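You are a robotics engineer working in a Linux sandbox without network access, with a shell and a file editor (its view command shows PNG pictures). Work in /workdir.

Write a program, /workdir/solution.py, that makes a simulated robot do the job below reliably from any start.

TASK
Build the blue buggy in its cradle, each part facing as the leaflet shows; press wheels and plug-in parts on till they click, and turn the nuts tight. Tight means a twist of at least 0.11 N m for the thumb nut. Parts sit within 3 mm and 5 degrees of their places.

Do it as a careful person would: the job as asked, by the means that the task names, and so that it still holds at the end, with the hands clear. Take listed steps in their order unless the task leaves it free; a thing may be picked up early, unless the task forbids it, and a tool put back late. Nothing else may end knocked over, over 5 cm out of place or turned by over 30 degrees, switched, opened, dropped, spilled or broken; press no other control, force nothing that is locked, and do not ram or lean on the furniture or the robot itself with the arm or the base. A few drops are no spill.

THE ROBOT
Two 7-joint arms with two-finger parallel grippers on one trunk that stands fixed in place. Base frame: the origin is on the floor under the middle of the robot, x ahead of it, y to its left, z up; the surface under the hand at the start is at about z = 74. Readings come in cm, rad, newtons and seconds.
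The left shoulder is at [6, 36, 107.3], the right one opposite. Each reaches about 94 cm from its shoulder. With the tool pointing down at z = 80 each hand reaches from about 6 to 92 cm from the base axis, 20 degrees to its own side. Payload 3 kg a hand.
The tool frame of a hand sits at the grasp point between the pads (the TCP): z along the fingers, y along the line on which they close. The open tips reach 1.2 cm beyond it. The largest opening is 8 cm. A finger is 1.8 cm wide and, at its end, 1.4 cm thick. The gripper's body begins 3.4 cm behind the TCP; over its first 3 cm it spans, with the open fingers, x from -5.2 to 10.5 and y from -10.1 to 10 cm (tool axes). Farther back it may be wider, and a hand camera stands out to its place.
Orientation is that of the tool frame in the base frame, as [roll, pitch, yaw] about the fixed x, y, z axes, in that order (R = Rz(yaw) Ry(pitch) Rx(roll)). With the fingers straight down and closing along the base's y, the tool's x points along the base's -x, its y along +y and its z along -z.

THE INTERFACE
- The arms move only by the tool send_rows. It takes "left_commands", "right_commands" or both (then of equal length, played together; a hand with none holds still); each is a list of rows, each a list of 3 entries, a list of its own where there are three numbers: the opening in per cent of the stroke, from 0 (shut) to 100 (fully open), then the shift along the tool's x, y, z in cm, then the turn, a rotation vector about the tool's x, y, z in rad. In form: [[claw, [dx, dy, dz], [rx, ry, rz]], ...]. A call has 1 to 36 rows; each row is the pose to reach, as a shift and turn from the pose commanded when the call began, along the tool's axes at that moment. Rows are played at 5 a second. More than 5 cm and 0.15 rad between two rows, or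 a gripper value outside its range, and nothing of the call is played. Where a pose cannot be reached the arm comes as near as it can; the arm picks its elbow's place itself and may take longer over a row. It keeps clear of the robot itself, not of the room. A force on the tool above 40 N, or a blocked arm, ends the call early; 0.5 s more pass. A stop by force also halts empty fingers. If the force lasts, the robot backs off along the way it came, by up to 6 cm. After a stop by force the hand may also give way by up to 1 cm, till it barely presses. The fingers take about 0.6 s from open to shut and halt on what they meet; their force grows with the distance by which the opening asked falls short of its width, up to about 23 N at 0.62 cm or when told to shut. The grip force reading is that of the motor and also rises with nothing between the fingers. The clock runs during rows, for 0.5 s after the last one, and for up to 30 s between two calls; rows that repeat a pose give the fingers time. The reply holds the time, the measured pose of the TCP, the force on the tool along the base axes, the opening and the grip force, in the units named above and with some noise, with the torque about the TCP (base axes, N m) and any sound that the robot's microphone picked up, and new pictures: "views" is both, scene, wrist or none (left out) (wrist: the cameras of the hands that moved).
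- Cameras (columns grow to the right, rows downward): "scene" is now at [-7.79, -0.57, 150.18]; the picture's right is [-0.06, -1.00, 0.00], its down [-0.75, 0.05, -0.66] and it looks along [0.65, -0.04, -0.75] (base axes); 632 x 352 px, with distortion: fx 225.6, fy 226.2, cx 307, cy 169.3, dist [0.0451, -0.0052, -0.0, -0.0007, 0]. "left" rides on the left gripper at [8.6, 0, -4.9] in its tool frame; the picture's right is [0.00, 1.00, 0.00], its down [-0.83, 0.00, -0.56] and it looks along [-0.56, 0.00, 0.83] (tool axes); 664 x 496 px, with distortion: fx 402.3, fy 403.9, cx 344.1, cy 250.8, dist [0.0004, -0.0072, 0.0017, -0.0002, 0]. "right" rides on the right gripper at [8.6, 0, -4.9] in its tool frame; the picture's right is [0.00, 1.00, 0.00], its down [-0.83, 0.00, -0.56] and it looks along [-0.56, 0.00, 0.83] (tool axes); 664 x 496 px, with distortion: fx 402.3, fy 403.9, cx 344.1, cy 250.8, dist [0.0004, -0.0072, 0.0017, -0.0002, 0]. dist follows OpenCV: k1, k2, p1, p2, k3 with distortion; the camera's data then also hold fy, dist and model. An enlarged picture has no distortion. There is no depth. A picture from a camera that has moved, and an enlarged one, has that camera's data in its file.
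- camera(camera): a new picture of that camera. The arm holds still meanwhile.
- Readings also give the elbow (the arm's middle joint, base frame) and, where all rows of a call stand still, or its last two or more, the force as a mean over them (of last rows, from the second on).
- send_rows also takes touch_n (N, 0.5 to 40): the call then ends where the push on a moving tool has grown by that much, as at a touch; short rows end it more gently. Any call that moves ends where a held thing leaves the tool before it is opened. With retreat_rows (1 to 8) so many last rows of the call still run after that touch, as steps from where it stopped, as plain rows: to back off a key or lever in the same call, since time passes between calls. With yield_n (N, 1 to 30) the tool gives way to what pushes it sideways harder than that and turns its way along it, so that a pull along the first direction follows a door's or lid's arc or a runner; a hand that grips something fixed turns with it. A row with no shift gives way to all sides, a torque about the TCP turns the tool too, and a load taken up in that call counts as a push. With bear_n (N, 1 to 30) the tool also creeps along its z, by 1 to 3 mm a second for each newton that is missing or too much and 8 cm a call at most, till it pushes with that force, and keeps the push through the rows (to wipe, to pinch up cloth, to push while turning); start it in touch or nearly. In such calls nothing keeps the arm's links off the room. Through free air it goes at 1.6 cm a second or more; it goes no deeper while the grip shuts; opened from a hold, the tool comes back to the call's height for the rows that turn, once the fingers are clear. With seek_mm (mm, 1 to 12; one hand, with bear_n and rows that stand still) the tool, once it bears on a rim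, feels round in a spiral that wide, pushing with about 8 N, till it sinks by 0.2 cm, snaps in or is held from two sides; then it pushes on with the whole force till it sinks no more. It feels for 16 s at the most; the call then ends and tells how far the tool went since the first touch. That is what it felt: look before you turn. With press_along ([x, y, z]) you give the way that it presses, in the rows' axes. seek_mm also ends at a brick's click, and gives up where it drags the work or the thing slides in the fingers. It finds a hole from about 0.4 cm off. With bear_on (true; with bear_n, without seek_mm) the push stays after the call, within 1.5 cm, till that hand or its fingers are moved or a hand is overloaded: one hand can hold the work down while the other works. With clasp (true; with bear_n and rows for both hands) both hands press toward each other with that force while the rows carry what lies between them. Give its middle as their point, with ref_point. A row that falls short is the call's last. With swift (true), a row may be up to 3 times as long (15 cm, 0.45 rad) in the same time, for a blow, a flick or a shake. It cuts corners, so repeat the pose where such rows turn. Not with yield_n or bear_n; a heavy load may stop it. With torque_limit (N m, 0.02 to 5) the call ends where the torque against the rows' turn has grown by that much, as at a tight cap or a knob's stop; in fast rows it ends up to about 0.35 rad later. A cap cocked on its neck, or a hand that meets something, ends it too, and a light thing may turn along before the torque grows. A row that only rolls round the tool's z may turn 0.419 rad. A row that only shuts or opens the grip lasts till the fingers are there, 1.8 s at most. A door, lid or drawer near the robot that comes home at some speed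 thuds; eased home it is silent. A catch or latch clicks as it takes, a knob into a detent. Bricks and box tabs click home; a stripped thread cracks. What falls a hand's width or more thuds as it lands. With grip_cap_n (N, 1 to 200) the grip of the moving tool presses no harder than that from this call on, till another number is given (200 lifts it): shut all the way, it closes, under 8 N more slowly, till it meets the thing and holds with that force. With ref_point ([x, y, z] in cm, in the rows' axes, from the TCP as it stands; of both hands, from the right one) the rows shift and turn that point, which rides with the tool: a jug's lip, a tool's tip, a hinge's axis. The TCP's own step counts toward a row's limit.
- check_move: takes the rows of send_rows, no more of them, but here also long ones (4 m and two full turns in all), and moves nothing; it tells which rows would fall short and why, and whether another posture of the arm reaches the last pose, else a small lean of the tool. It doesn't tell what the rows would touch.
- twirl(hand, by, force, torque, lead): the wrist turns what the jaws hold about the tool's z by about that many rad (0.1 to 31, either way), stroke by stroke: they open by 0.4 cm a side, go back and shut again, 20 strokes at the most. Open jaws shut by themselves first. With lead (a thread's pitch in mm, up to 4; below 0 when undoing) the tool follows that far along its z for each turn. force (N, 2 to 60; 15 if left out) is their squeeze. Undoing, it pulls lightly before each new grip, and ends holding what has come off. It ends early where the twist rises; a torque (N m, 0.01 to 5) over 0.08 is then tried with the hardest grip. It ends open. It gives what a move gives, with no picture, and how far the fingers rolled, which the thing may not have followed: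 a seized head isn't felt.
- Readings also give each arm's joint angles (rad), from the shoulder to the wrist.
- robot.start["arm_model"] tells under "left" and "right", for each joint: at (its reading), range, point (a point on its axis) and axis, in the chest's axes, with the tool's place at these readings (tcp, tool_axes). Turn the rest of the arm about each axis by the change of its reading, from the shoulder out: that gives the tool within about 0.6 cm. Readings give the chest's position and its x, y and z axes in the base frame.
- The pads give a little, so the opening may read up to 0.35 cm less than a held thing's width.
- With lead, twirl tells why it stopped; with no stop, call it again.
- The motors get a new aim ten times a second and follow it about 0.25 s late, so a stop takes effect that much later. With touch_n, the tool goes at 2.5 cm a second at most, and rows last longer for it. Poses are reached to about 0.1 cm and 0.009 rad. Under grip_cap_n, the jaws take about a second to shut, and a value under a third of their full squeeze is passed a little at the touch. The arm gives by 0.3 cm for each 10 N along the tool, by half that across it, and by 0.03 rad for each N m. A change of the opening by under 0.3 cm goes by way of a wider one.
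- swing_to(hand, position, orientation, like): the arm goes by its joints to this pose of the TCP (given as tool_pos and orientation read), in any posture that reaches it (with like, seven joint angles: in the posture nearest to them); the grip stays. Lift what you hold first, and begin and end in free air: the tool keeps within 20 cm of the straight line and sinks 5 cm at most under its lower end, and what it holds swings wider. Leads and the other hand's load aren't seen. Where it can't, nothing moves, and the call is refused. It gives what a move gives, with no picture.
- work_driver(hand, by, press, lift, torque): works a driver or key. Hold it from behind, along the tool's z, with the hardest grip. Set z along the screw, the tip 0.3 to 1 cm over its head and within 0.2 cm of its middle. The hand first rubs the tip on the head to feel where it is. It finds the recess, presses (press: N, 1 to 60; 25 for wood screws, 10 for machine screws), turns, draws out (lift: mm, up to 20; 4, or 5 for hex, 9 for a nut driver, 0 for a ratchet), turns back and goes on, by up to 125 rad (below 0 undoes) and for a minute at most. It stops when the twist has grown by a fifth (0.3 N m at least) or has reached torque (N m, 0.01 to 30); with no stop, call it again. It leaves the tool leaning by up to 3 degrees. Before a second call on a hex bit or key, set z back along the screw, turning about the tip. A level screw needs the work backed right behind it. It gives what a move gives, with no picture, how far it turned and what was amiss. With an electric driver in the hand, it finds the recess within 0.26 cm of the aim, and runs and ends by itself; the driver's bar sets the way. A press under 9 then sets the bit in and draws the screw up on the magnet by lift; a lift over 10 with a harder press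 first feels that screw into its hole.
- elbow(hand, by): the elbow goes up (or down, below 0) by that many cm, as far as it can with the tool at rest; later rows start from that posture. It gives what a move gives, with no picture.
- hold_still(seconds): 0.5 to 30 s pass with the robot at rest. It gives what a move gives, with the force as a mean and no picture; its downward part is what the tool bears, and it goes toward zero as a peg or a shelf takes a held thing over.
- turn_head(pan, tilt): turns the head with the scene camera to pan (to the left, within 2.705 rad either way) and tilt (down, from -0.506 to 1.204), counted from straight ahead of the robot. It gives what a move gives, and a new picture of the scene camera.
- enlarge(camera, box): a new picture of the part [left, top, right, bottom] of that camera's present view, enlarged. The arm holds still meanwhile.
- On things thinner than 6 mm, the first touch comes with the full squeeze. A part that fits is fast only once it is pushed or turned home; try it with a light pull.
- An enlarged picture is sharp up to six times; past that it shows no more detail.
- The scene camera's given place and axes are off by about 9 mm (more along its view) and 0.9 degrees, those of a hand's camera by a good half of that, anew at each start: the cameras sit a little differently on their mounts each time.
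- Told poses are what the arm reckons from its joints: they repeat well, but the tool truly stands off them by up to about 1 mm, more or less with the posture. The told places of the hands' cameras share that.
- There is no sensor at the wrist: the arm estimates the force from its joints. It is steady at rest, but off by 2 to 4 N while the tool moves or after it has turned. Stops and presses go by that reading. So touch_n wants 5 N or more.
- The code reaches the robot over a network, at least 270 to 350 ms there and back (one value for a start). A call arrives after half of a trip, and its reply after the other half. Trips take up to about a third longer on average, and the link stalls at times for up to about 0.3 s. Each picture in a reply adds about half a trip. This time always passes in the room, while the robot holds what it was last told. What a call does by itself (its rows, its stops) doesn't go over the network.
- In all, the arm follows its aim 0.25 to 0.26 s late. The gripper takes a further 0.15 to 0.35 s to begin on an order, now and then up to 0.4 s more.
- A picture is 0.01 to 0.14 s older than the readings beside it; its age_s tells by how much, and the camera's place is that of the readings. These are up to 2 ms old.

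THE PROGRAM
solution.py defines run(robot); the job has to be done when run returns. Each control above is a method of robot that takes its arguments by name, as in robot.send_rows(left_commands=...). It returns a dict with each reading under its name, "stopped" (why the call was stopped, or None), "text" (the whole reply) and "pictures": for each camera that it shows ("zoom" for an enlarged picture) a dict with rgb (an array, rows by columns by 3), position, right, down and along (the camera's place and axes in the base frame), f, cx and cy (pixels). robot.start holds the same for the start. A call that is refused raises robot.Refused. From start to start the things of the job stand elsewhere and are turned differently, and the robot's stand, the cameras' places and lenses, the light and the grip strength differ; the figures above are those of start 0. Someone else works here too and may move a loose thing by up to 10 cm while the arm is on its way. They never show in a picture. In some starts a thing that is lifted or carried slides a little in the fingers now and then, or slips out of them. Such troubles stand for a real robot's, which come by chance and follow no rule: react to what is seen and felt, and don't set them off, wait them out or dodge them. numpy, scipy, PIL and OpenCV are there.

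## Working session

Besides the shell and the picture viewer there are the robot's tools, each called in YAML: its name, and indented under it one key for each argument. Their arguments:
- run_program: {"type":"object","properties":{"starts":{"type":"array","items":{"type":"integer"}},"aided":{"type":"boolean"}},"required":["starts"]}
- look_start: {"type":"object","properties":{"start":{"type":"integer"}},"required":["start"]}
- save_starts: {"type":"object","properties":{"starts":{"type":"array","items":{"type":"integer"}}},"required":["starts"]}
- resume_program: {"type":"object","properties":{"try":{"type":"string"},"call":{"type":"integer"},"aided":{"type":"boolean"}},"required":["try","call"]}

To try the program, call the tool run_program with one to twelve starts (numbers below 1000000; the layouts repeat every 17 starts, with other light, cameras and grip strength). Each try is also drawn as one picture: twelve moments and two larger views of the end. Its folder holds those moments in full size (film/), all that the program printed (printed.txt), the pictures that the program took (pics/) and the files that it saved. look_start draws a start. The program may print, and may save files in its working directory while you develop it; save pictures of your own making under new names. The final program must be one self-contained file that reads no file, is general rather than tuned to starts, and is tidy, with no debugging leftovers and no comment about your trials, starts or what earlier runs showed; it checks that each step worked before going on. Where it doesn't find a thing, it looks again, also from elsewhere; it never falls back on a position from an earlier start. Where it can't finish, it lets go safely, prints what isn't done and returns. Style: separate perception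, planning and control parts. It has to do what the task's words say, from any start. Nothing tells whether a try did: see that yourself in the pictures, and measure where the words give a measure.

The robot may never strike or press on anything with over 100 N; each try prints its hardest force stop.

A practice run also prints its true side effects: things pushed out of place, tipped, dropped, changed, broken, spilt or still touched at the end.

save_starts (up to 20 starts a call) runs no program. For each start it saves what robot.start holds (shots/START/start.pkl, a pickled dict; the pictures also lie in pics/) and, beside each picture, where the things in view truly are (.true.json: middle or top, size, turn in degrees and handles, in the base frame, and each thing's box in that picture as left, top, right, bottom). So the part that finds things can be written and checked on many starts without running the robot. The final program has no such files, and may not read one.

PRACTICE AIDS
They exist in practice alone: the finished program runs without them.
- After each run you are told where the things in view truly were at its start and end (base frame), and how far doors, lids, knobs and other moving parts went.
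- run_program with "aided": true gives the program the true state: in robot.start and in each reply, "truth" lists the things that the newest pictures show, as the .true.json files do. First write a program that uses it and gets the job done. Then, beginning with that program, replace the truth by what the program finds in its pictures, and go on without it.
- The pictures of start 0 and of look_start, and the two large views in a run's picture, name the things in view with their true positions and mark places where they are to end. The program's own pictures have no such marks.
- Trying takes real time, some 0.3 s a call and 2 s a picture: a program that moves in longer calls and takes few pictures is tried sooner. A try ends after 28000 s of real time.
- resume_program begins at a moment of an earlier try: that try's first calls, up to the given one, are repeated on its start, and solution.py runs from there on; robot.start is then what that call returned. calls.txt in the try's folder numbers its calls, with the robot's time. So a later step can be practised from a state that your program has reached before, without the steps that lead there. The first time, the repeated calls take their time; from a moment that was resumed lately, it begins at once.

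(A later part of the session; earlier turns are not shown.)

```bash
cd /workdir && cat src/f_control.py
```

```text
# ======================================================================================
# Control
# ======================================================================================

class Trouble(Exception):
    """A step did not work, and may be tried again."""


class Refusal(Trouble):
    """The robot would not carry out a call."""


class Slip(Trouble):
    """A part has left the fingers."""


class Stuck(Exception):
    """The job cannot go on."""


class Hand:
    """One arm's controls and readings in terms of poses, and what its fingers hold."""

    def __init__(self, robot, name, readings, linkage):
        self.robot, self.name, self.readings, self.linkage = robot, name, readings, linkage
        self.opening, self.mount_error = 8.0, np.eye(4)
        self.kind = self.grip = None

    def call(self, control, **arguments):
        try:
            reply = getattr(self.robot, control)(**arguments)
        except self.robot.Refused as refusal:
            raise Refusal(f'{control} was refused: {refusal}') from None
        self.readings.update(reply)
        return reply

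    @property
    def tool(self):
        axes = Rotation.from_euler('xyz', self.readings[self.name + '_orientation'])
        return pose(axes.as_matrix(), self.readings[self.name + '_tool_pos'])

    @property
    def joints(self):
        return np.array(self.readings[self.name + '_joint angles'])

    @property
    def gap(self):
        return self.readings[self.name + '_finger_gap']

    @property
    def force(self):
        return np.array(self.readings[self.name + '_force'])

    @property
    def load(self):
        return Part(self.kind.shape, self.tool @ inverse(self.grip.pose), self.kind)

    def holds(self, grip):
        return -0.45 < self.gap - grip.width < 0.25

    def bodies(self):
        return [Body(fingers(round(self.gap, 1)), self.tool), Body(PALM, self.tool)] + ([self.load] if self.kind else [])

    def points(self):
        """Rows of a point on the hand or its load, and the room that it needs."""
        points = hand_points(round(self.gap, 1), round(self.gap, 1))
        return np.r_[points, np.insert(apply(inverse(self.grip.pose), self.kind.shape.skin), 3, 0.1, 1)] if self.kind else points

    def send(self, rows, **options):
        """Plays rows of opening (cm), shift and turn."""
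        rows = [[float(100 * gap / 8), np.array(move, float).tolist(), np.array(spin, float).tolist()] for gap, move, spin in rows]
        return self.call('send_rows', **{self.name + '_commands': rows}, **options)

    def move(self, *legs, **options):
        """Goes in straight lines by legs of tool pose and cm per row."""
        rows, last = [], np.zeros(6)
        for target, pace in legs:
            step = step_between(np.eye(4), inverse(self.tool) @ target)
            count = int(max(np.linalg.norm((step - last)[:3]) / pace, np.linalg.norm((step - last)[3:]) / 0.12)) + 1
            rows += [(self.opening, row[:3], row[3:]) for row in np.linspace(last, step, min(count, 36 // len(legs)) + 1)[1:]]
            last = step
        return self.send(rows, **options)

    def reach(self, *legs, within=0.3, **options):
        """Like move, through what should be free air."""
        stopped = self.move(*legs, **options)['stopped']
        distance, angle = apart(self.tool, legs[-1][0])
        if distance > within or angle > 0.05:
            raise Trouble(f'the {self.name} hand fell {distance:.1f} cm short ({stopped})')

    def seek(self, direction, force):
        """Presses along a direction, and feels round for the way in."""
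        return self.send([(self.opening, 0 * Z, 0 * Z)] * 8, bear_n=force, seek_mm=4,
                         press_along=(direction @ self.tool[:3, :3]).tolist())

    def set_fingers(self, opening, **options):
        self.opening = min(8, opening)
        self.send([(self.opening, 0 * Z, 0 * Z)], **options)

    def close_on(self, kind, grip):
        self.set_fingers(0, grip_cap_n=200)
        if not self.holds(grip):
            raise Trouble(f'the fingers closed to {self.gap:.1f} cm on the {kind.name}')
        self.kind, self.grip = kind, grip

    def check_load(self):
        if self.kind and not self.holds(self.grip):
            raise Slip(f'the {self.kind.name} slipped from the fingers')

    def release(self, opening):
        self.kind = self.grip = None
        self.set_fingers(opening)

    def swing(self, joints):
        tool = self.linkage.forward(joints[None])[0][0]
        reply = self.call('swing_to', hand=self.name, position=tool[:3, 3].tolist(), like=joints.tolist(),
                          orientation=Rotation.from_matrix(tool[:3, :3]).as_euler('xyz').tolist())
        self.check_load()
        if apart(self.tool, tool)[0] > 1.5:
            raise Trouble(f'the {self.name} arm did not get there ({reply["stopped"]})')

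    def look(self, others=(), at=None, radius=None):
        """A view from the hand's camera, enlarged round a point if one is given."""
        if at is None:
            picture = self.call('camera', camera=self.name)['pictures'][self.name]
        else:
            whole = self.robot.start['pictures'][self.name]
            size, local = np.array(whole['rgb'].shape[1::-1]), apply(inverse(self.tool @ CAMERA_MOUNT), at)
            half = size * np.clip(whole['f'] * radius / local[2] / size[1], 0.12, 0.5)
            centre = np.clip((whole['cx'], whole['cy']) + whole['f'] * local[:2] / local[2], half, size - half)
            box = [int(v) for v in (*(centre - half), *(centre + half))]
            picture = self.call('enlarge', camera=self.name, box=box)['pictures']['zoom']
        return View(picture, self.mount_error, [self.bodies()[0], *others])

    def roll_range(self):
        """How far the last joint lets the tool roll, back and ahead."""
        sense = np.sign(self.linkage.axes[6] @ self.linkage.tool[:3, 2])
        return np.sort(sense * (np.array([self.linkage.lowest[6] + 0.05, self.linkage.highest[6] - 0.05]) - self.joints[6]))


class Builder:
    """Carries out the steps of the leaflet, and checks each by sight, touch and sound."""

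    # Where each hand's camera looks from: x and y (to its own side) of the aim, heading, elevation, distance.
    SURVEY = [(0, 30, 0, 62, 40), (0, 32, 60, 55, 36), (0, 4, 28, 45, 30), (-3, 4, 0, 70, 36),
              (0, 8, -80, 40, 30), (3, 0, -140, 62, 32), (2, 32, -120, 66, 40)]
    HOVER = 5.0
    NUT_PITCH, NUT_TWIST = 0.08, 0.17
    # The tool's height over the deck while it turns a nut: the fingertips then pass over the sockets.
    NUT_HOLD = 1.95

    def __init__(self, robot):
        self.world = World(find_chassis(View(robot.start['pictures']['scene'])))
        self.planner = Planner(robot.start, self.world)
        readings = dict(robot.start)
        self.hands = {name: Hand(robot, name, readings, self.planner.linkages[name]) for name in HANDS}
        self.stance = Stance()

    # ---- getting about

    def other(self, hand):
        return next(other for other in self.hands.values() if other is not hand)

    def rise(self, hand):
        """Lifts a hand straight up till it is over everything on the table."""
        top = self.planner.aloft(hand.tool, hand.points())
        height = top[2, 3] - hand.tool[2, 3]
        if height > 0.5:
            clear = above(hand.tool, min(height, 2.5))
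            hand.reach((clear, 0.9), (self.planner.aloft(clear, hand.points()), 3.5), within=1)
            hand.check_load()

    def travel(self, stance, tool=None):
        """Swings an arm into a stance's posture, with its hand at or over a tool pose."""
        hand = self.hands[stance.hand]
        self.rise(hand)
        tool = self.planner.aloft(stance.tool if tool is None else tool, hand.points())
        (goal,), (reached,) = hand.linkage.descend(tool[None], stance.joints[None], quick=True)
        route = reached and self.planner.route(hand.name, hand.joints, goal, hand.points(), self.other(hand).bodies())
        if not route:
            raise Trouble(f'the {hand.name} arm has no free way')
        while route:
            try:
                hand.swing(route[0])
                route.pop(0)
            except Refusal:
                if np.abs(route[0] - hand.joints).max() < 0.3:
                    raise
                route.insert(0, (hand.joints + route[0]) / 2)
        return hand

    def rest(self, hand):
        stance = self.planner.rests[hand.name]
        if apart(hand.tool, stance.tool)[0] > 2:
            self.travel(stance)

    def go(self, stance, tool=None):
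        """Like travel, with the other arm put out of the way first."""
        if not stance:
            raise Trouble('no posture reaches there')
        self.rest(self.other(self.hands[stance.hand]))
        self.stance = stance
        return self.travel(stance, tool)

    # ---- looking

    def look_from(self, stances, at=None, radius=None):
        """Views from those of the stances that can be reached."""
        views = []
        for stance in stances:
            try:
                hand = self.go(stance)
                if hand.opening < 8:
                    hand.set_fingers(8)
                views.append(hand.look((), at, radius))
            except Trouble:
                continue
        return views

    def sweep(self, name, veer=0):
        """Views of one hand's half of the table."""
        side = HANDS[name]
        return self.look_from(
            self.planner.viewpoint(name, apply(self.world.board, (x, y * side, 0)), (heading + veer) * side * DEG, elevation * DEG, distance, 0.5)
            for x, y, heading, elevation, distance in self.SURVEY)

    def circle(self, point, count, elevation, distance, radius=None):
        """Views of a point from several sides, by the hand that has it easiest."""
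        first = min((self.planner.viewpoint(name, point, 0, elevation, distance, 3) for name in HANDS),
                    key=lambda stance: stance.cost + 0.4 * (stance.hand != self.stance.hand))
        if not first:
            return []
        along = (first.tool @ CAMERA_MOUNT)[:3, 2]
        headings = np.arctan2(along[1], along[0]) - HANDS[first.hand] * np.radians([90, -80][:count - 1])
        others = [self.planner.viewpoint(first.hand, point, heading, elevation, distance, 0.6) for heading in headings]
        return self.look_from([first, *others], point if radius else None, radius)

    def survey(self):
        """Finds the chassis, the cameras' true mounts, the board, the leaflet and the parts."""
        world = self.world
        for veer in 0, 25:
            views = {name: self.sweep(name, veer) for name in HANDS}
            everything = sum(views.values(), [])
            for view in everything:
                view.expect(world.fixtures()[:2])
            chassis, errors, counts = calibrate(search_level(CHASSIS, world.chassis, everything, (7, 7, 0.15)), views)
            world.board = world.buggy[0].pose = chassis
            if min(counts) >= 3:
                break
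        else:
            raise Stuck('the chassis was not found')
        for hand in self.hands.values():
            hand.mount_error = errors[hand.name]
            for view in views[hand.name]:
                view.pose, view.tints = view.told @ hand.mount_error, None
        world.find_board(everything)
        world.find_leaflet(everything)
        world.take_stock(everything)

    def review(self, views):
        if views:
            self.world.forget_absent(views)
            self.world.take_stock(views)

    def locate(self, kind, places):
        """Makes sure of the loose parts of a kind, after a look round places where things may have moved.

        While parts are missing, it looks over the whole table again, each time from elsewhere.
        """
        for k, place in enumerate(places):
            if all(np.linalg.norm((place - other)[:2]) > 10 for other in places[:k]):
                self.review(self.circle(np.r_[place[:2], TABLE_HEIGHT + 3], 3, 58 * DEG, 31))
        for veer, name in itertools.product((30, -30, 0), HANDS):
            for part in self.world.parts(kind):
                if not (part.examined or part.upright and part.quality > 0.7):
                    self.world.examine(part, self.circle(part.middle, 2, 50 * DEG, 23, part.shape.radius + 3))
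            if self.world.parts(kind) and not (places and self.world.missing(kind)):
                return
            self.review(self.sweep(name, veer))
        if not self.world.parts(kind):
            raise Stuck(f'no {kind.name} is in sight')

    def check_grip(self, hand, others=()):
        """Sees how the load sits in the fingers, and gives the view."""
        view = hand.look(others)
        hand.check_load()
        held = self.world.find_held(hand.load, hand.tool, view)
        if held.quality < World.POOR:
            raise Trouble(f'the {hand.kind.name} does not sit in the fingers as it should')
        hand.grip = replace(hand.grip, pose=inverse(held.pose) @ hand.tool)
        return view

    # ---- handling

    def take(self, part, stance):
        hand = self.go(stance, above(stance.tool, self.HOVER))
        hand.opening = stance.opening
        hand.reach((above(stance.tool, self.HOVER), 3), within=0.5)
        grip = inverse(part.pose) @ stance.tool
        if not self.world.confirm(part, hand.look()):
            raise Trouble(f'the {part.kind.name} does not lie as it did')
        tool = part.pose @ grip
        if room(tool, hand_points(stance.grip.width + 0.1, stance.opening), self.world.bodies(part)) < -0.5:
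            raise Trouble(f'the fingers have no room at the {part.kind.name}')
        hand.reach((above(tool, 3), 1), (tool, 0.5), touch_n=8, within=0.2)
        hand.close_on(part.kind, stance.grip)
        self.world.loose.remove(part)
        self.rise(hand)

    def hand_over(self, give, receive):
        giver = self.travel(give)
        giver.reach((give.tool, 2))
        grip = inverse(giver.load.pose) @ receive.tool
        self.check_grip(giver)
        taker = self.other(giver)
        taker.set_fingers(receive.opening)
        tool = giver.load.pose @ grip
        if room(tool, hand_points(receive.grip.width, receive.opening), giver.bodies()[:2]) < 0:
            raise Trouble(f'the {giver.kind.name} has slid out of the other hand\'s reach')
        self.travel(receive, tool @ shift(-8 * Z))
        taker.reach((tool @ shift(-4 * Z), 1), (tool, 0.5), touch_n=8, within=0.2)
        taker.close_on(giver.kind, receive.grip)
        giver.release(give.opening)
        giver.reach((giver.tool @ shift(-8 * Z), 1.5), within=1)
        taker.check_load()

    def set_down(self, stance):
        """Puts a hand's load on the board, with allowance for how it has slid in the fingers."""
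        hand, tool = self.go(stance), stance.tool
        hand.reach((shift(2.5 * Z) @ tool, 2.5))
        hand.check_load()
        held = self.world.find_held(hand.load, hand.tool, hand.look())
        adjusted = nearest_twin(hand.kind, tool @ inverse(stance.grip.pose), held.pose) @ inverse(held.pose) @ hand.tool
        if held.quality > World.FAIR and room(adjusted, hand_points(stance.grip.width, stance.opening), self.world.bodies()) > 0:
            tool = adjusted
        hand.move((shift(0.8 * Z) @ tool, 0.5), (shift(-0.05 * Z) @ tool, 0.2), touch_n=9)
        self.world.loose.append(hand.load)
        hand.release(stance.opening)
        self.rise(hand)

    def aim(self, hand, seat):
        """The tool pose that seats the load, from one view of both the load and the buggy."""
        if self.world.follow_buggy([self.check_grip(hand)], [hand.load]) < World.POOR:
            raise Trouble('the buggy is not where it was')
        return nearest_twin(hand.kind, self.world.chassis @ seat, hand.load.pose) @ hand.grip.pose

    def line_up(self, hand, seat):
        """Brings the load to just before its seat, and gives the tool pose that seats it."""
        before = shift(self.world.chassis[:3, :3] @ hand.kind.outward(seat) * (hand.kind.travel + 0.6))
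        for _ in range(4):
            goal = self.aim(hand, seat)
            if room(shift(hand.kind.thread * Z) @ goal, hand_points(hand.grip.width, hand.grip.width), self.world.bodies()) < -0.5:
                raise Trouble(f'the {hand.kind.name} has slid too far in the fingers')
            distance, angle = apart(hand.tool, before @ goal)
            if distance < 0.3 and angle < 0.04:
                return goal
            hand.reach((shift(Z * min(distance, 2) / 2) @ before @ goal, 2), (before @ goal, 0.5))
        raise Trouble(f'the {hand.kind.name} does not stay still in the fingers')

    def push_home(self, hand, seat, goal, harder):
        """Slides the load onto its seat, and tells whether it went all the way, with a click if it should."""
        kind = hand.kind
        outward = self.world.chassis[:3, :3] @ kind.outward(seat)
        beyond, force = (0.45, 11) if kind.joint == 'clicks' else (0.15, 7)

        def home(reply):
            hand.check_load()
            if kind.joint == 'clicks':
                return 'snap' in reply['text']
            return (hand.tool[:3, 3] - goal[:3, 3]) @ outward < kind.thread + 0.17

        legs = (kind.travel + 0.45, 0.15), (kind.thread + 0.2, 0.12 + kind.travel / 15), (kind.thread - beyond - 0.1 * harder, 0.08)
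        return (home(hand.move(*((shift(outward * height) @ goal, pace) for height, pace in legs), touch_n=force + 2 * harder))
                or home(hand.seek(-outward, force + 2 * harder)))

    def screw_down(self, hand, seat, nut):
        """Runs a nut down its thread with a light grip, and turns it on till the wrist feels the twist."""
        opening, deck = 2.7, (self.world.chassis @ seat)[2, 3]
        left = 2 * np.pi * (min(nut.pose[2, 3] - deck + 0.15, nut.kind.thread) / self.NUT_PITCH + 1)
        heading = np.arctan2(-hand.tool[1, 0], -hand.tool[0, 0])
        hold = shift((*nut.pose[:2, 3], deck + self.NUT_HOLD)) @ turn(heading * Z) @ turn(np.pi * Y)
        hand.opening = opening
        hand.reach((shift(Z * max(0.1, hand.tool[2, 3] - hold[2, 3])) @ hold, 1), (hold, 0.5))

        def rolls(gap, start, end):
            return [(gap, 0 * Z, angle * Z) for angle in np.linspace(start, end, int(abs(end - start) / 0.4) + 2)]

        while left > 0.3:
            back, ahead = hand.roll_range()
            stroke = min(left, ahead - back)
            if hand.send(rolls(opening, 0, back) + rolls(0, back, back + stroke), grip_cap_n=9)['stopped']:
                hand.set_fingers(opening)
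                return False
            left -= stroke
        hand.send(rolls(opening, 0, np.mean(hand.roll_range())), grip_cap_n=200)
        return any('torque asked' in (hand.call('twirl', hand=hand.name, by=10, lead=10 * self.NUT_PITCH,
                                                torque=self.NUT_TWIST)['stopped'] or '') for _ in range(3))

    def inspect(self, hand, kind, seat):
        """Lifts the open hand off a seat. Gives the part that is seen there, and whether it sits true."""
        free = shift(self.world.chassis[:3, :3] @ kind.outward(seat) * [1.5, 1.5, 0]) @ hand.tool
        hand.reach((free, 0.5), (above(free, 2), 0.7), (above(free, self.HOVER), 2), within=1)
        views = [hand.look()]
        for second_look in False, True:
            if second_look:
                views = self.circle(part.middle, 2, 45 * DEG, 23, 8) or views
            part = self.world.find_seated(kind, seat, views)
            distance, angle = mismatch(kind, part.pose, self.world.chassis @ seat)
            if part.quality > 0.4 and distance < 0.24 and angle < 4 * DEG:
                return part, True
        return part, False

    def tighten(self, stance, seat):
        """Screws down the nut that a hand has set on its post."""
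        hand, part = self.hands[stance.hand], self.hands[stance.hand].load
        hand.release(stance.opening)
        self.world.follow_buggy([hand.look()], [part])
        astray = ((self.world.chassis @ seat)[:3, 3] - part.pose[:3, 3]) * [1, 1, 0]
        if np.linalg.norm(astray) > 0.2:
            part.pose = shift(astray) @ part.pose
        for attempt in range(3):
            if attempt:
                self.go(stance, shift(2 * Z) @ stance.tool)
            tight = self.screw_down(hand, seat, part)
            part, seated = self.inspect(hand, part.kind, seat)
            offset = apply(inverse(self.world.chassis @ seat), part.middle)
            if tight and seated or part.quality < 0.4 or np.hypot(*offset[:2]) > 0.3:
                return part, tight and seated
        raise Stuck('a nut does not get tight')

    def fit(self, stance, seat):
        """Puts a hand's load on a seat. If it then does not sit there, it counts as loose again."""
        kind = self.hands[stance.hand].kind
        outward = self.world.chassis[:3, :3] @ kind.outward(seat)
        hand = self.go(stance, shift(outward * (kind.travel + 0.6) + 2 * Z) @ stance.tool)
        for attempt in range(4):
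            goal = self.line_up(hand, seat)
            if self.push_home(hand, seat, goal, min(attempt, 2)):
                break
            hand.reach((shift(outward * (kind.travel + 0.6)) @ goal, 0.5), within=1)
        else:
            raise Trouble(f'the {kind.name} does not go home')
        if kind.joint == 'screws':
            part, seated = self.tighten(stance, seat)
        else:
            hand.release(stance.opening)
            part, seated = self.inspect(hand, kind, seat)
        if not seated and kind.joint == 'clicks':
            print(f'The {kind.name} clicked, but was not seen to sit true.')
        elif not seated:
            self.world.loose.append(replace(part, quality=0))
            raise Trouble(f'the {kind.name} does not sit in its place')
        self.world.fill(kind, seat)

    def let_go(self):
        """Frees both hands without dropping anything, and lifts them clear."""
        for hand in sorted(self.hands.values(), key=lambda hand: bool(hand.kind)):
            if hand.kind and hand.gap > 0.3:
                self.set_down(self.planner.way_down(hand.name, hand.load, hand.grip))
            elif hand.kind or hand.opening < hand.gap - 0.2:
                hand.release(hand.gap + 0.8)
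            self.rise(hand)

    # ---- the job

    def carry_out(self, move):
        self.take(move.part, move.take)
        if move.give:
            self.hand_over(move.give, move.receive)
        if move.seat is None:
            self.set_down(move.leave)
            self.planner.tried.append(move.leave)
        else:
            self.fit(move.leave, move.seat)

    def install(self, kind):
        """Fills all seats of a kind. After trouble it frees the hands, looks round and plans anew."""
        world, places, reason = self.world, [], 'it takes too many moves'
        for _ in range(8 + 3 * len(kind.seats)):
            move = Move()
            try:
                self.let_go()
                self.locate(kind, places)
                places = []
                move = self.planner.next_move(world.parts(kind), world.open_seats(kind), self.stance.hand)
                if not move:
                    raise Trouble(f'no hand can get at the {kind.name}')
                self.carry_out(move)
            except Trouble as trouble:
                reason = trouble
                for part in [move.part] if move else world.parts(kind):
                    part.examined, part.quality = False, 0
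                    places.append(part.middle)
                places += [hand.tool[:3, 3] for hand in self.hands.values() if hand.kind]
                if not isinstance(trouble, Slip):
                    self.planner.tried.append(self.stance)
            if not world.open_seats(kind):
                return
        raise Stuck(reason)

    def build(self):
        self.survey()
        for kind in KINDS:
            self.planner.tried = []
            self.install(kind)

    def withdraw(self):
        self.let_go()
        for hand in sorted(self.hands.values(), key=lambda hand: hand.name != self.stance.hand):
            self.rest(hand)


def run(robot):
    builder = Builder(robot)
    for step in builder.build, builder.withdraw:
        try:
            step()
        except (Trouble, Stuck) as trouble:
            print(f'Stopped: {trouble}.')
    left = [f'{len(seats)} x {kind.name}' for kind in KINDS if (seats := builder.world.open_seats(kind))]
    print(f'Not fitted: {", ".join(left)}.' if left else 'The buggy is built.')
```

```bash
cd /workdir && cat src/e_planning.py src/d_kinematics.py
```

```text
@functools.cache
def hand_points(least, most):
    """Rows of a point on the hand and the room it needs, with the fingers sweeping between two gaps."""
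    rows = [np.c_[PALM.skin, np.full(len(PALM.skin), 0.45)]]
    for z, side in itertools.product(np.linspace(1.2, -3.4, 12), SIDES):
        x, y = np.meshgrid(np.linspace(-0.9, 0.9, 6), np.linspace(least / 2, most / 2 + finger_thickness(z), 6))
        rim = (z > 1) | (np.abs(x) == x.max()) | (y == y.min()) | (y == y.max())
        rows.append(np.c_[x[rim], side * y[rim], np.tile([z, 0.1], (rim.sum(), 1))])
    return np.vstack(rows)


def room(tool, points, bodies, limits=(-1, 4)):
    """The least distance from points on the hand to the bodies, in multiples of what they need, within limits."""
    least, needs, points = limits[1], points[:, 3], tool[:3, :3] @ points[:, :3].T + tool[:3, 3:]
    poses = np.array([body.pose for body in bodies])
    corners = poses[:, :3, :3] @ [body.shape.corners.T for body in bodies] + poses[:, :3, 3:]
    gaps = np.maximum(corners.min(2) - points.max(1), points.min(1) - corners.max(2)).max(1)
    for k in np.flatnonzero(gaps < least * needs.max()):
        shape, local = bodies[k].shape, poses[k, :3, :3].T @ (points - poses[k, :3, 3:])
        near = np.maximum(shape.low[:, None] - local, local - shape.high[:, None]).max(0) < least * needs
        if near.any():
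            least = min(least, (shape.distance(local.T[near]) / needs[near]).min())
            if least < limits[0]:
                return limits[0]
    return least


@dataclass(eq=False)
class Grip:
    """A tool pose in a part's axes."""
    pose: np.ndarray
    width: float
    cost: float = 0.0


@functools.cache
def grips(kind):
    """All the ways to hold a part, but for those that its symmetry gives."""
    found, part = [], [Body(kind.shape, np.eye(4))]
    for pinch, side in itertools.product(kind.pinches, SIDES if len(kind.twins) == 1 else [1]):
        closing, approach = side * pinch.axis, Y if pinch.axis[2] else -Z
        square = pose(np.c_[np.cross(closing, approach), closing, approach], pinch.centre)
        pads = [np.array(list(itertools.product(np.linspace(-0.75, 0.75, 11), [s * pinch.width / 2], np.linspace(-0.9, 1.05, 14))))
                for s in SIDES]
        for step in range(32):
            anchors = [(0, bite, pinch.bites[0] - bite) for bite in pinch.bites]
            anchors += [(0.55 * s, 0.33, 0.5) for s in SIDES if step % 8 in (2, 3, 4, 5, 6)]
            for aside, bite, cost in anchors:
                T = square @ turn(Y * step * np.pi / 16) @ shift((aside, 0, bite - 1.2))
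                if (room(T, hand_points(pinch.width + 0.3, pinch.width + 0.7), part) >= 1
                        and all(np.sum(kind.shape.distance(apply(T, pad)) < 0.08) > 1 for pad in pads)):
                    found.append(Grip(T, pinch.width, pinch.cost + cost))
    return found


@dataclass(eq=False)
class Stance:
    """A hand at a tool pose, the arm's posture there, and how far the fingers open. It is false if there is none."""
    hand: str = None
    tool: np.ndarray = None
    joints: np.ndarray = None
    cost: float = np.inf
    grip: Grip = None
    opening: float = 8.0

    def __bool__(self):
        return bool(np.isfinite(self.cost))


class Access:
    """The ways in which one hand can take or leave a part at any one of several poses."""

    TAKING, LEAVING = (1.4, 0.7), (0.9, 0.45)

    def __init__(self, planner, hand, poses, holds, obstacles, costs=0.0, part=None, seat=None):
        self.planner, self.hand, self.holds, self.obstacles, self.part, self.seat = planner, hand, holds, obstacles, part, seat
        self.plays = self.TAKING if part else self.LEAVING
        self.tools = np.asarray(poses)[None] @ np.array([grip.pose for grip in holds])[:, None]
        lean = np.arccos(np.clip(-self.tools[..., 2, 2], -1, 1))
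        level, low_camera = np.abs(self.tools[..., 2, 1]) < 0.65, np.maximum(0, -self.tools[..., 2, 0])
        self.costs = np.where((lean < 72 * DEG) & level, lean ** 2 + low_camera ** 2 + costs, np.inf)
        self.bounds = self.costs.min(1)
        self.joints, self.unsolved = np.zeros((*self.costs.shape, 7)), np.isfinite(self.costs)
        self.best = functools.cache(self.choose)

    def solve(self, index):
        """Works out the arm's postures for one of the grips, and for its neighbours in the same go."""
        rows, columns = np.nonzero(self.unsolved)
        batch = np.argsort(np.abs(rows - index))[:120]
        batch = rows[batch], columns[batch]
        self.joints[batch], strain = self.planner.postures(self.hand, self.tools[batch])
        lifted = self.planner.linkages[self.hand].descend(shift(6 * Z) @ self.tools[batch], self.joints[batch], quick=True)[1]
        self.costs[batch] += np.where(lifted, strain, np.inf)
        self.unsolved[batch] = False

    def choose(self, index):
        """The best stance for one of the grips."""
        if self.unsolved[index].any():
            self.solve(index)
        grip, tools, costs, best = self.holds[index], self.tools[index], self.costs[index], Stance()
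        for k in np.argsort(costs):
            for rank, play in enumerate(self.plays):
                if costs[k] + 0.4 * rank < best.cost - 0.05:
                    opening = min(8, grip.width + play)
                    free = self.free_way(tools[k], hand_points(grip.width + 0.1, opening))
                    cost = costs[k] + 0.4 * rank + 0.12 * (4 - free) ** 2
                    if free > 1 and cost < best.cost:
                        best = Stance(self.hand, tools[k], self.joints[index, k], cost, grip, opening)
        return best

    def free_way(self, tool, points):
        """The least room that the hand has at a pose and on its way up from there."""
        free = 4
        for height in 0, 2, 5:
            if free > 1:
                free = room(above(tool, height), points, self.obstacles, (1, free))
        return free


def above(tool, distance):
    """The pose that far up from a tool pose, going square to the line on which the fingers close."""
    return shift(distance * unit(Z - tool[2, 1] * tool[:3, 1])) @ tool


@dataclass
class Move:
    """A part's way from where it lies to a seat, or to a free spot if there is no seat."""
    part: Part = None
    take: Stance = None
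    leave: Stance = None
    seat: np.ndarray = None
    cost: float = np.inf
    give: Stance = None
    receive: Stance = None

    def __bool__(self):
        return self.part is not None


class Planner:
    """Chooses grips, postures, viewpoints and routes."""

    def __init__(self, start, world):
        self.linkages = {hand: Linkage(start, hand) for hand in HANDS}
        self.world, self.tried, self.rests = world, [], {}
        self.rests = {hand: self.resting(hand) for hand in HANDS}

    def obstacles(self, without=None):
        return [Body(SURROUNDS, self.world.board)] + self.world.bodies(without)

    def limb_room(self, hand, joints):
        """For rows of joint angles, how far the middle of the arm stays from tall things."""
        limbs = self.linkages[hand].limbs(joints)
        tall = [Body(TRUNK, np.eye(4)), Body(SURROUNDS, self.world.board), *self.world.leaflet]
        tall += [Body(HAND_BOUNDS, rest.tool) for rest in self.rests.values() if rest.hand != hand]
        return np.min([body.distance(limbs.reshape(-1, 3)).reshape(limbs.shape[:2]) for body in tall], (0, 2))

    def postures(self, hand, tools):
        """Joint angles for tool poses, with costs that grow near walls and near poses that were tried before."""
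        joints, costs = self.linkages[hand].solve(tools)
        free = self.limb_room(hand, joints)
        costs += np.where(free < 8, np.inf, 0.2 * np.maximum(0, 12 - free))
        costs += 0.03 * np.maximum(0, -HANDS[hand] * tools[:, 1, 3] - 8)
        for tried in self.tried:
            if tried.hand == hand:
                costs += 2 * np.exp(-np.sum(((tools - tried.tool) * [2, 2, 2, 0.4]) ** 2, (-2, -1)))
        return joints, costs

    def takings(self, parts):
        return [Access(self, hand, part.pose @ part.kind.twins, grips(part.kind), self.obstacles(part), part=part)
                for part in parts for hand in HANDS]

    def seating(self, hand, kind, seat, without):
        access = Access(self, hand, self.world.chassis @ seat @ kind.twins, grips(kind), self.obstacles(without), seat=seat)
        if kind.joint == 'screws':
            askew = [grip.pose[2, 2] > -np.cos(8 * DEG) for grip in grips(kind)]
            access.costs[askew] = access.bounds[askew] = np.inf
        return access

    def setting_down(self, hand, kind, holds=None, without=None, turned=np.eye(4), side=None, lift=0):
        """Access to the freest spot on one side of the board, for a part that is to stand there, upright or turned."""
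        spot, poses, costs = self.world.free_spot(kind.shape.radius, side or HANDS[hand], without) + lift * Z, [], []
        tilts = [0 * X] + [22.5 * DEG * axis for axis in (X, -X, Y, -Y) if kind.squat]
        for tilt, spin in itertools.product(tilts, spins(12)):
            T = spin @ turn(tilt) @ turned @ shift(-kind.shape.middle)
            poses.append(shift(spot - Z * apply(T, kind.shape.skin)[:, 2].min()) @ T)
            costs.append(2 * np.linalg.norm(tilt))
        return Access(self, hand, poses, holds or grips(kind), self.obstacles(without), costs)

    def way_down(self, hand, load, grip):
        """A stance in which a hand gets rid of its load: upright if it can, and from as low as it can."""
        turns = np.eye(4), lying(load), pose(load.pose[:3, :3]), pose((OVER @ inverse(grip.pose))[:3, :3])
        for lift, turned in itertools.product((0, 0.5, 1.2, 2.5), turns):
            stances = (self.setting_down(hand, load.kind, [grip], None, turned, side, lift).best(0) for side in SIDES)
            if stance := cheapest(stances):
                return stance
        return Stance()

    def carry(self, takes, leaves, active=None):
        """The best move in which one hand takes a part and leaves it."""
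        queue, best = [], Move()
        for take, leave in itertools.product(takes, leaves):
            if take.hand == leave.hand:
                extras = np.array([grip.cost + 0.15 * (take.hand != active) for grip in take.holds])
                bounds = take.bounds + leave.bounds + extras
                queue += [(bounds[k], extras[k], k, take, leave) for k in np.flatnonzero(np.isfinite(bounds))]
        for bound, extra, k, take, leave in sorted(queue, key=lambda entry: entry[0]):
            if bound > 0.7 * best.cost - 0.2:
                break
            cost = extra + leave.best(k).cost
            if cost + take.bounds[k] < best.cost and cost + take.best(k).cost < best.cost:
                best = Move(take.part, take.best(k), leave.best(k), leave.seat, cost + take.best(k).cost)
        return best

    def to_free_spot(self, takes, side=None, upright=False):
        return cheapest([Move()] + [
            self.carry([take], [self.setting_down(take.hand, take.part.kind, None, take.part,
                                                  np.eye(4) if upright else lying(take.part), side)]) for take in takes])

    def from_hand_to_hand(self, takes, leaves):
        """A move in which one hand takes a part and the other leaves it."""
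        for take, leave in itertools.product(takes, leaves):
            if take.hand == leave.hand:
                continue
            firsts = [stance for stance in map(take.best, range(len(take.holds))) if stance.cost < 4]
            seconds = [stance for stance in map(leave.best, range(len(leave.holds) * bool(firsts))) if stance.cost < 4]
            twins = take.part.kind.twins
            pairs = [(a.cost + a.grip.cost + b.cost + b.grip.cost + facing[2, 2], a, b, facing)
                     for a, b in itertools.product(firsts, seconds)
                     for facing in inverse(a.grip.pose) @ twins[::max(1, len(twins) // 8)] @ b.grip.pose if facing[2, 2] < 0.05]
            for cost, a, b, facing in sorted(pairs, key=lambda pair: pair[0])[:8000]:
                giving = [Body(fingers(a.grip.width), np.eye(4)), Body(fingers(a.grip.width + 1), np.eye(4)), Body(PALM, np.eye(4))]
                points = hand_points(b.grip.width, b.grip.width + 1.2)
                if all(room(facing @ shift(-back * Z), points, giving, (1.5, 2)) > 1.5 for back in (0, 2, 5)):
                    give, receive = self.meeting(a, b, facing)
                    if give:
                        return Move(take.part, a, b, leave.seat, cost, give, receive)
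        return Move()

    def meeting(self, take, leave, facing):
        """Stances in mid air at which the taker stands to the giver as facing says."""
        side = HANDS[take.hand]
        place = shift((min(48, self.world.board[0, 3] + 3), 0, TABLE_HEIGHT + 31))
        tools = np.concatenate([place @ turn(-side * heading * Z) @ turn((np.pi / 2 + dip) * Y) @ spins(16)
                                for heading in np.radians([50, 70, 90]) for dip in np.radians([0, 20, 45])])
        (first, a), (second, b) = self.postures(take.hand, tools), self.postures(leave.hand, tools @ facing)
        limbs = self.linkages[take.hand].limbs(first)[:, None] - self.linkages[leave.hand].limbs(second)[:, :, None]
        costs = (a + b + 0.3 * np.maximum(0, 22 - np.linalg.norm(limbs, axis=-1).min((1, 2)))
                 + 5 * np.maximum(0, (tools @ facing)[:, 2, 2]) + tools[:, 2, 1] ** 4 + (tools @ facing)[:, 2, 1] ** 4)
        k = costs.argmin()
        return (Stance(take.hand, tools[k], first[k], costs[k], take.grip, take.grip.width + 1),
                Stance(leave.hand, tools[k] @ facing, second[k], costs[k], leave.grip, min(8, leave.grip.width + 1.2)))

    def onward(self, parts, seats, active=None):
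        """The simplest move that brings one of these like parts to one of the seats, or nearer to that."""
        kind, takes = parts[0].kind, self.takings(parts)
        leaves = [self.seating(hand, kind, seat, parts[0] if len(parts) == 1 else None) for seat in seats for hand in HANDS]
        direct = self.carry(takes, leaves, active)
        if direct.cost < 6:
            return direct
        standing = {side: Part(kind.shape, shift(self.world.free_spot(kind.shape.radius, side) - Z * kind.shape.low[2]), kind)
                    for side in SIDES}
        costs = {side: self.carry(self.takings([there]), leaves).cost + 0.03 * np.linalg.norm(parts[0].middle - there.middle)
                 for side, there in standing.items()}
        side = min(costs, key=costs.get)
        if costs[side] >= direct.cost - 2:
            return direct
        return (self.to_free_spot(takes, side, upright=True)
                or self.from_hand_to_hand(takes, leaves + [self.setting_down(hand, kind) for hand in HANDS])
                or direct or self.to_free_spot(takes, side))

    def clearing(self, parts, seats):
        """A move that takes away a loose part which keeps the hands from these parts or from their seats."""
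        bare = copy.copy(self)
        bare.world = copy.copy(self.world)
        bare.world.loose = []
        move = bare.onward(parts[:1], seats)
        stances = [stance for stance in (move.take, move.leave) if stance]
        return self.to_free_spot(self.takings([part for part in self.world.loose if part is not move.part and any(
            room(stance.tool, hand_points(stance.grip.width, stance.opening), [part]) < 2 for stance in stances)]))

    def next_move(self, parts, seats, active=None):
        """What to do next for one kind of part. One that lies on the buggy comes before the others."""
        parts = [part for part in parts if max(overlap(part, body) for body in self.world.buggy) > -0.5][:1] or parts
        return self.onward(parts, seats, active) or self.clearing(parts, seats)

    def viewpoint(self, hand, target, heading, elevation, distance, leeway=1.0):
        """A stance from which the hand's camera looks at a point about as asked, and sees it."""
        tools, costs = [], []
        for aside, up, back in itertools.product(np.arange(-6, 6) * 30 * DEG, (0, 12 * DEG, -10 * DEG), (0, 6)):
            aim = turn((heading + aside) * Z) @ turn((np.pi / 2 + elevation + up) * Y) @ turn(np.pi / 2 * Z)
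            tools.append(shift(target) @ aim @ shift(-(distance + back) * Z) @ inverse(CAMERA_MOUNT))
            costs.append((aside / leeway) ** 2 + 2 * abs(up) + back / 15)
        tools = np.array(tools)
        joints, strain = self.postures(hand, tools)
        others = [body for body in self.world.bodies() if body.distance(target[None])[0] > 0.4]
        sight = unit((tools @ CAMERA_MOUNT)[:, :3, 3] - target)
        costs = strain + costs + 2 * (first_hits(others, target, sight)[0] < distance)
        for k in np.argsort(costs)[:np.isfinite(costs).sum()]:
            if room(tools[k], hand_points(8, 8) + [0, 0, 0, 2.5], self.obstacles()) >= 1:
                return Stance(hand, tools[k], joints[k], costs[k])
        return Stance()

    def resting(self, hand):
        """A stance out of the other arm's way."""
        tools = np.array([shift((31, y * HANDS[hand], TABLE_HEIGHT + 44)) @ turn(np.pi * Y) for y in (47, 43, 39, 35, 31)])
        joints, costs = self.postures(hand, tools)
        free = Body(SURROUNDS, self.world.board).distance(tools[:, :3, 3])
        k = np.argmin(costs + 0.3 * np.arange(len(tools)) + np.maximum(0, 17 - free))
        return Stance(hand, tools[k], joints[k], costs[k])

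    def aloft(self, tool, points):
        """The tool pose, raised if need be till these points on the hand are well over the parts and the buggy."""
        points = apply(tool, points[:, :3])
        top = max(body.corners[:, 2].max() for body in self.world.buggy + self.world.loose)
        over_buggy = np.abs(points[:, :2] - self.world.chassis[:2, 3]).max(1) < 11
        return shift(Z * np.max(np.where(over_buggy, top + 2.5, self.world.board[2, 3] + 3.3) - points[:, 2], initial=0)) @ tool

    def swings(self, hand, start, goal, points, obstacles):
        """Postures along the direct swing to a goal, or None if these points on the hand or the arm would not pass."""
        path = np.linspace(start, goal, 5 + 2 * int(np.abs(goal - start) @ [4, 4, 3, 3, 2, 2, 1.5]))
        tools, limb_room = self.linkages[hand].forward(path)[0], self.limb_room(hand, path)
        if limb_room.min() < min(7, limb_room[0] - 0.5, limb_room[-1] - 0.5):
            return None
        wide = points + [0, 0, 0, 1.7]
        least = min(1, *(room(tool, wide, obstacles) - 0.15 for tool in tools[[0, -1]]))
        if any(room(tool, wide, obstacles, (-1, 1)) < least for tool in tools[1:-1]):
            return None

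        def legs(first, last):
            tips = tools[first:last + 1, :3, 3]
            line = np.linspace(tips[0], tips[-1], len(tips))
            if np.abs(tips - line).max() < 12 and tips[:, 2].min() > line[:, 2].min() - 3.5:
                return [path[last]]
            return legs(first, (first + last) // 2) + legs((first + last) // 2, last)

        return legs(0, len(path) - 1)

    def route(self, hand, start, goal, points, others):
        """Postures by which an arm swings to a goal, by way of higher or nearer poses if need be, or None."""
        linkage, obstacles = self.linkages[hand], self.obstacles() + others
        if direct := self.swings(hand, start, goal, points, obstacles):
            return direct
        guesses = np.linspace(start, goal, 3)[[1, 0, 2]]
        ends = linkage.forward(guesses)[0]
        ends[0, :3, 3] = ends[1:, :3, 3].mean(0)
        hub = np.array([38, 15 * HANDS[hand], TABLE_HEIGHT + 32])
        vias, reached = linkage.descend(np.array([shift(share * (hub - tool[:3, 3]) + lift * Z) @ tool
                                                  for share, lift in ((0, 6), (0.3, 0), (0.6, 0), (1, 0)) for tool in ends]),
                                        np.tile(guesses, (4, 1)))
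        unvisited, routes = dict(enumerate(vias[reached])), [[start]]
        for route in routes:
            for key, via in list(unvisited.items()):
                if there := self.swings(hand, route[-1], via, points, obstacles):
                    if onward := self.swings(hand, unvisited.pop(key), goal, points, obstacles):
                        return route[1:] + there + onward
                    routes.append(route + there)
        return None


def cheapest(options):
    return min(options, key=lambda option: option.cost)


def lying(part):
    """The turn of a part as it would lie flat, the same way up as now."""
    return pose(levelled(part.shape, part.pose)[:3, :3])


# ======================================================================================
# Planning
# ======================================================================================

HANDS = {'left': 1, 'right': -1}


class Linkage:
    """The kinematics of one arm. It prefers postures with the elbow straight up."""

    MARGIN = 0.1

    def __init__(self, start, hand):
        model = start['arm_model'][hand]
        chest = pose(np.transpose(start['chest axes']), start['chest position'])
        self.zero = np.array(model['at'])
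        self.lowest, self.highest = np.transpose(model['range']) + [[self.MARGIN], [-self.MARGIN]]
        self.points = apply(chest, model['point'])
        self.axes = unit(model['axis']) @ chest[:3, :3].T
        self.tool = chest @ pose(np.transpose(model['tool_axes']), model['tcp'])

    def forward(self, joints):
        """Tool poses, joint points and joint axes for rows of joint angles."""
        R, p = np.tile(np.eye(3), (len(joints), 1, 1)), np.zeros((len(joints), 3))
        points, axes = [], []
        for point, axis, angle in zip(self.points, self.axes, (joints - self.zero).T[:, :, None, None]):
            points.append(R @ point + p)
            axes.append(R @ axis)
            K = np.cross(np.eye(3), axis)
            R = R @ (np.eye(3) + np.sin(angle) * K + (1 - np.cos(angle)) * (K @ K))
            p = points[-1] - R @ point
        tools = np.tile(np.eye(4), (len(joints), 1, 1))
        tools[:, :3, :3], tools[:, :3, 3] = R, p
        return tools @ self.tool, np.stack(points, 1), np.stack(axes, 1)

    def descend(self, targets, joints, quick=False):
        """Joint angles near the given ones that reach the targets, and whether they do."""
        for posture_weight in ([] if quick else [4] * 14 + [0.5] * 4) + [0] * 6:
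            tools, points, axes = self.forward(joints)
            twist = Rotation.from_matrix(targets[:, :3, :3] @ tools[:, :3, :3].transpose(0, 2, 1)).as_rotvec()
            error = np.c_[targets[:, :3, 3] - tools[:, :3, 3], 25 * twist]
            J = np.concatenate([np.cross(axes, tools[:, None, :3, 3] - points), 25 * axes], 2)
            pull = posture_weight ** 2 * np.eye(7)[2]
            step = np.linalg.solve(J @ J.transpose(0, 2, 1) + np.diag(pull + 4),
                                   J @ error[:, :, None] - (pull * joints)[:, :, None])[:, :, 0]
            step /= np.maximum(1, np.abs(step).max(1, keepdims=True) / 0.5)
            joints = np.clip(joints + step, self.lowest, self.highest)
        return joints, np.linalg.norm(error, axis=1) < 0.15

    def solve(self, targets):
        """For each tool pose the easiest posture and its strain (infinite where there is none)."""
        targets = np.reshape(targets, (-1, 4, 4))
        guesses = np.tile([[0, 0.3, 0, 2.1, roll, 0.9, 0] for roll in (0, 1.4, -1.4)], (len(targets), 1))
        wanted = np.repeat(targets, 3, 0)
        reach = wanted[:, :3, 3] - 20 * wanted[:, :3, 2] - self.points[0]
        guesses[:, 0] = np.arctan2(reach[:, 1], reach[:, 0]) * self.axes[0, 2]
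        tools, _, axes = self.forward(guesses)
        have, want = tools[:, :3, :2].transpose(0, 2, 1), wanted[:, :3, :2].transpose(0, 2, 1)
        spin = np.arctan2(dot(np.cross(have, want).sum(1), axes[:, 6]), dot(have, want).sum(1))
        middle = (self.lowest + self.highest) / 2
        guesses[:, 6] = (spin - middle[6] + np.pi) % (2 * np.pi) - np.pi + middle[6]
        joints, reached = self.descend(wanted, np.clip(guesses, self.lowest, self.highest))
        room = np.minimum(joints - self.lowest, self.highest - joints)
        strain = (joints ** 2 @ [0, 0, 1, 0, 0.15, 0, 0.03] + 2 * np.maximum(0, 0.35 - room).sum(1)
                  + 3 * np.maximum(0, 0.3 - joints[:, 5]) + 2 * np.maximum(0, 1 - joints[:, 3]))
        strain = np.where(reached, strain, np.inf).reshape(-1, 3)
        return joints.reshape(-1, 3, 7)[np.arange(len(targets)), strain.argmin(1)], strain.min(1)

    def limbs(self, joints):
        """Points along the middle of the arm, from the elbow to the hand, for rows of joint angles."""
        tools, points, _ = self.forward(np.atleast_2d(joints))
        tips, along = tools[:, :3, 3], tools[:, :3, 2]
        forearm = [points[:, 3] + share * (points[:, 4] - points[:, 3]) for share in np.linspace(0, 1, 6)]
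        return np.stack(forearm + [tips - back * along for back in (25, 19, 13)], 1)
```

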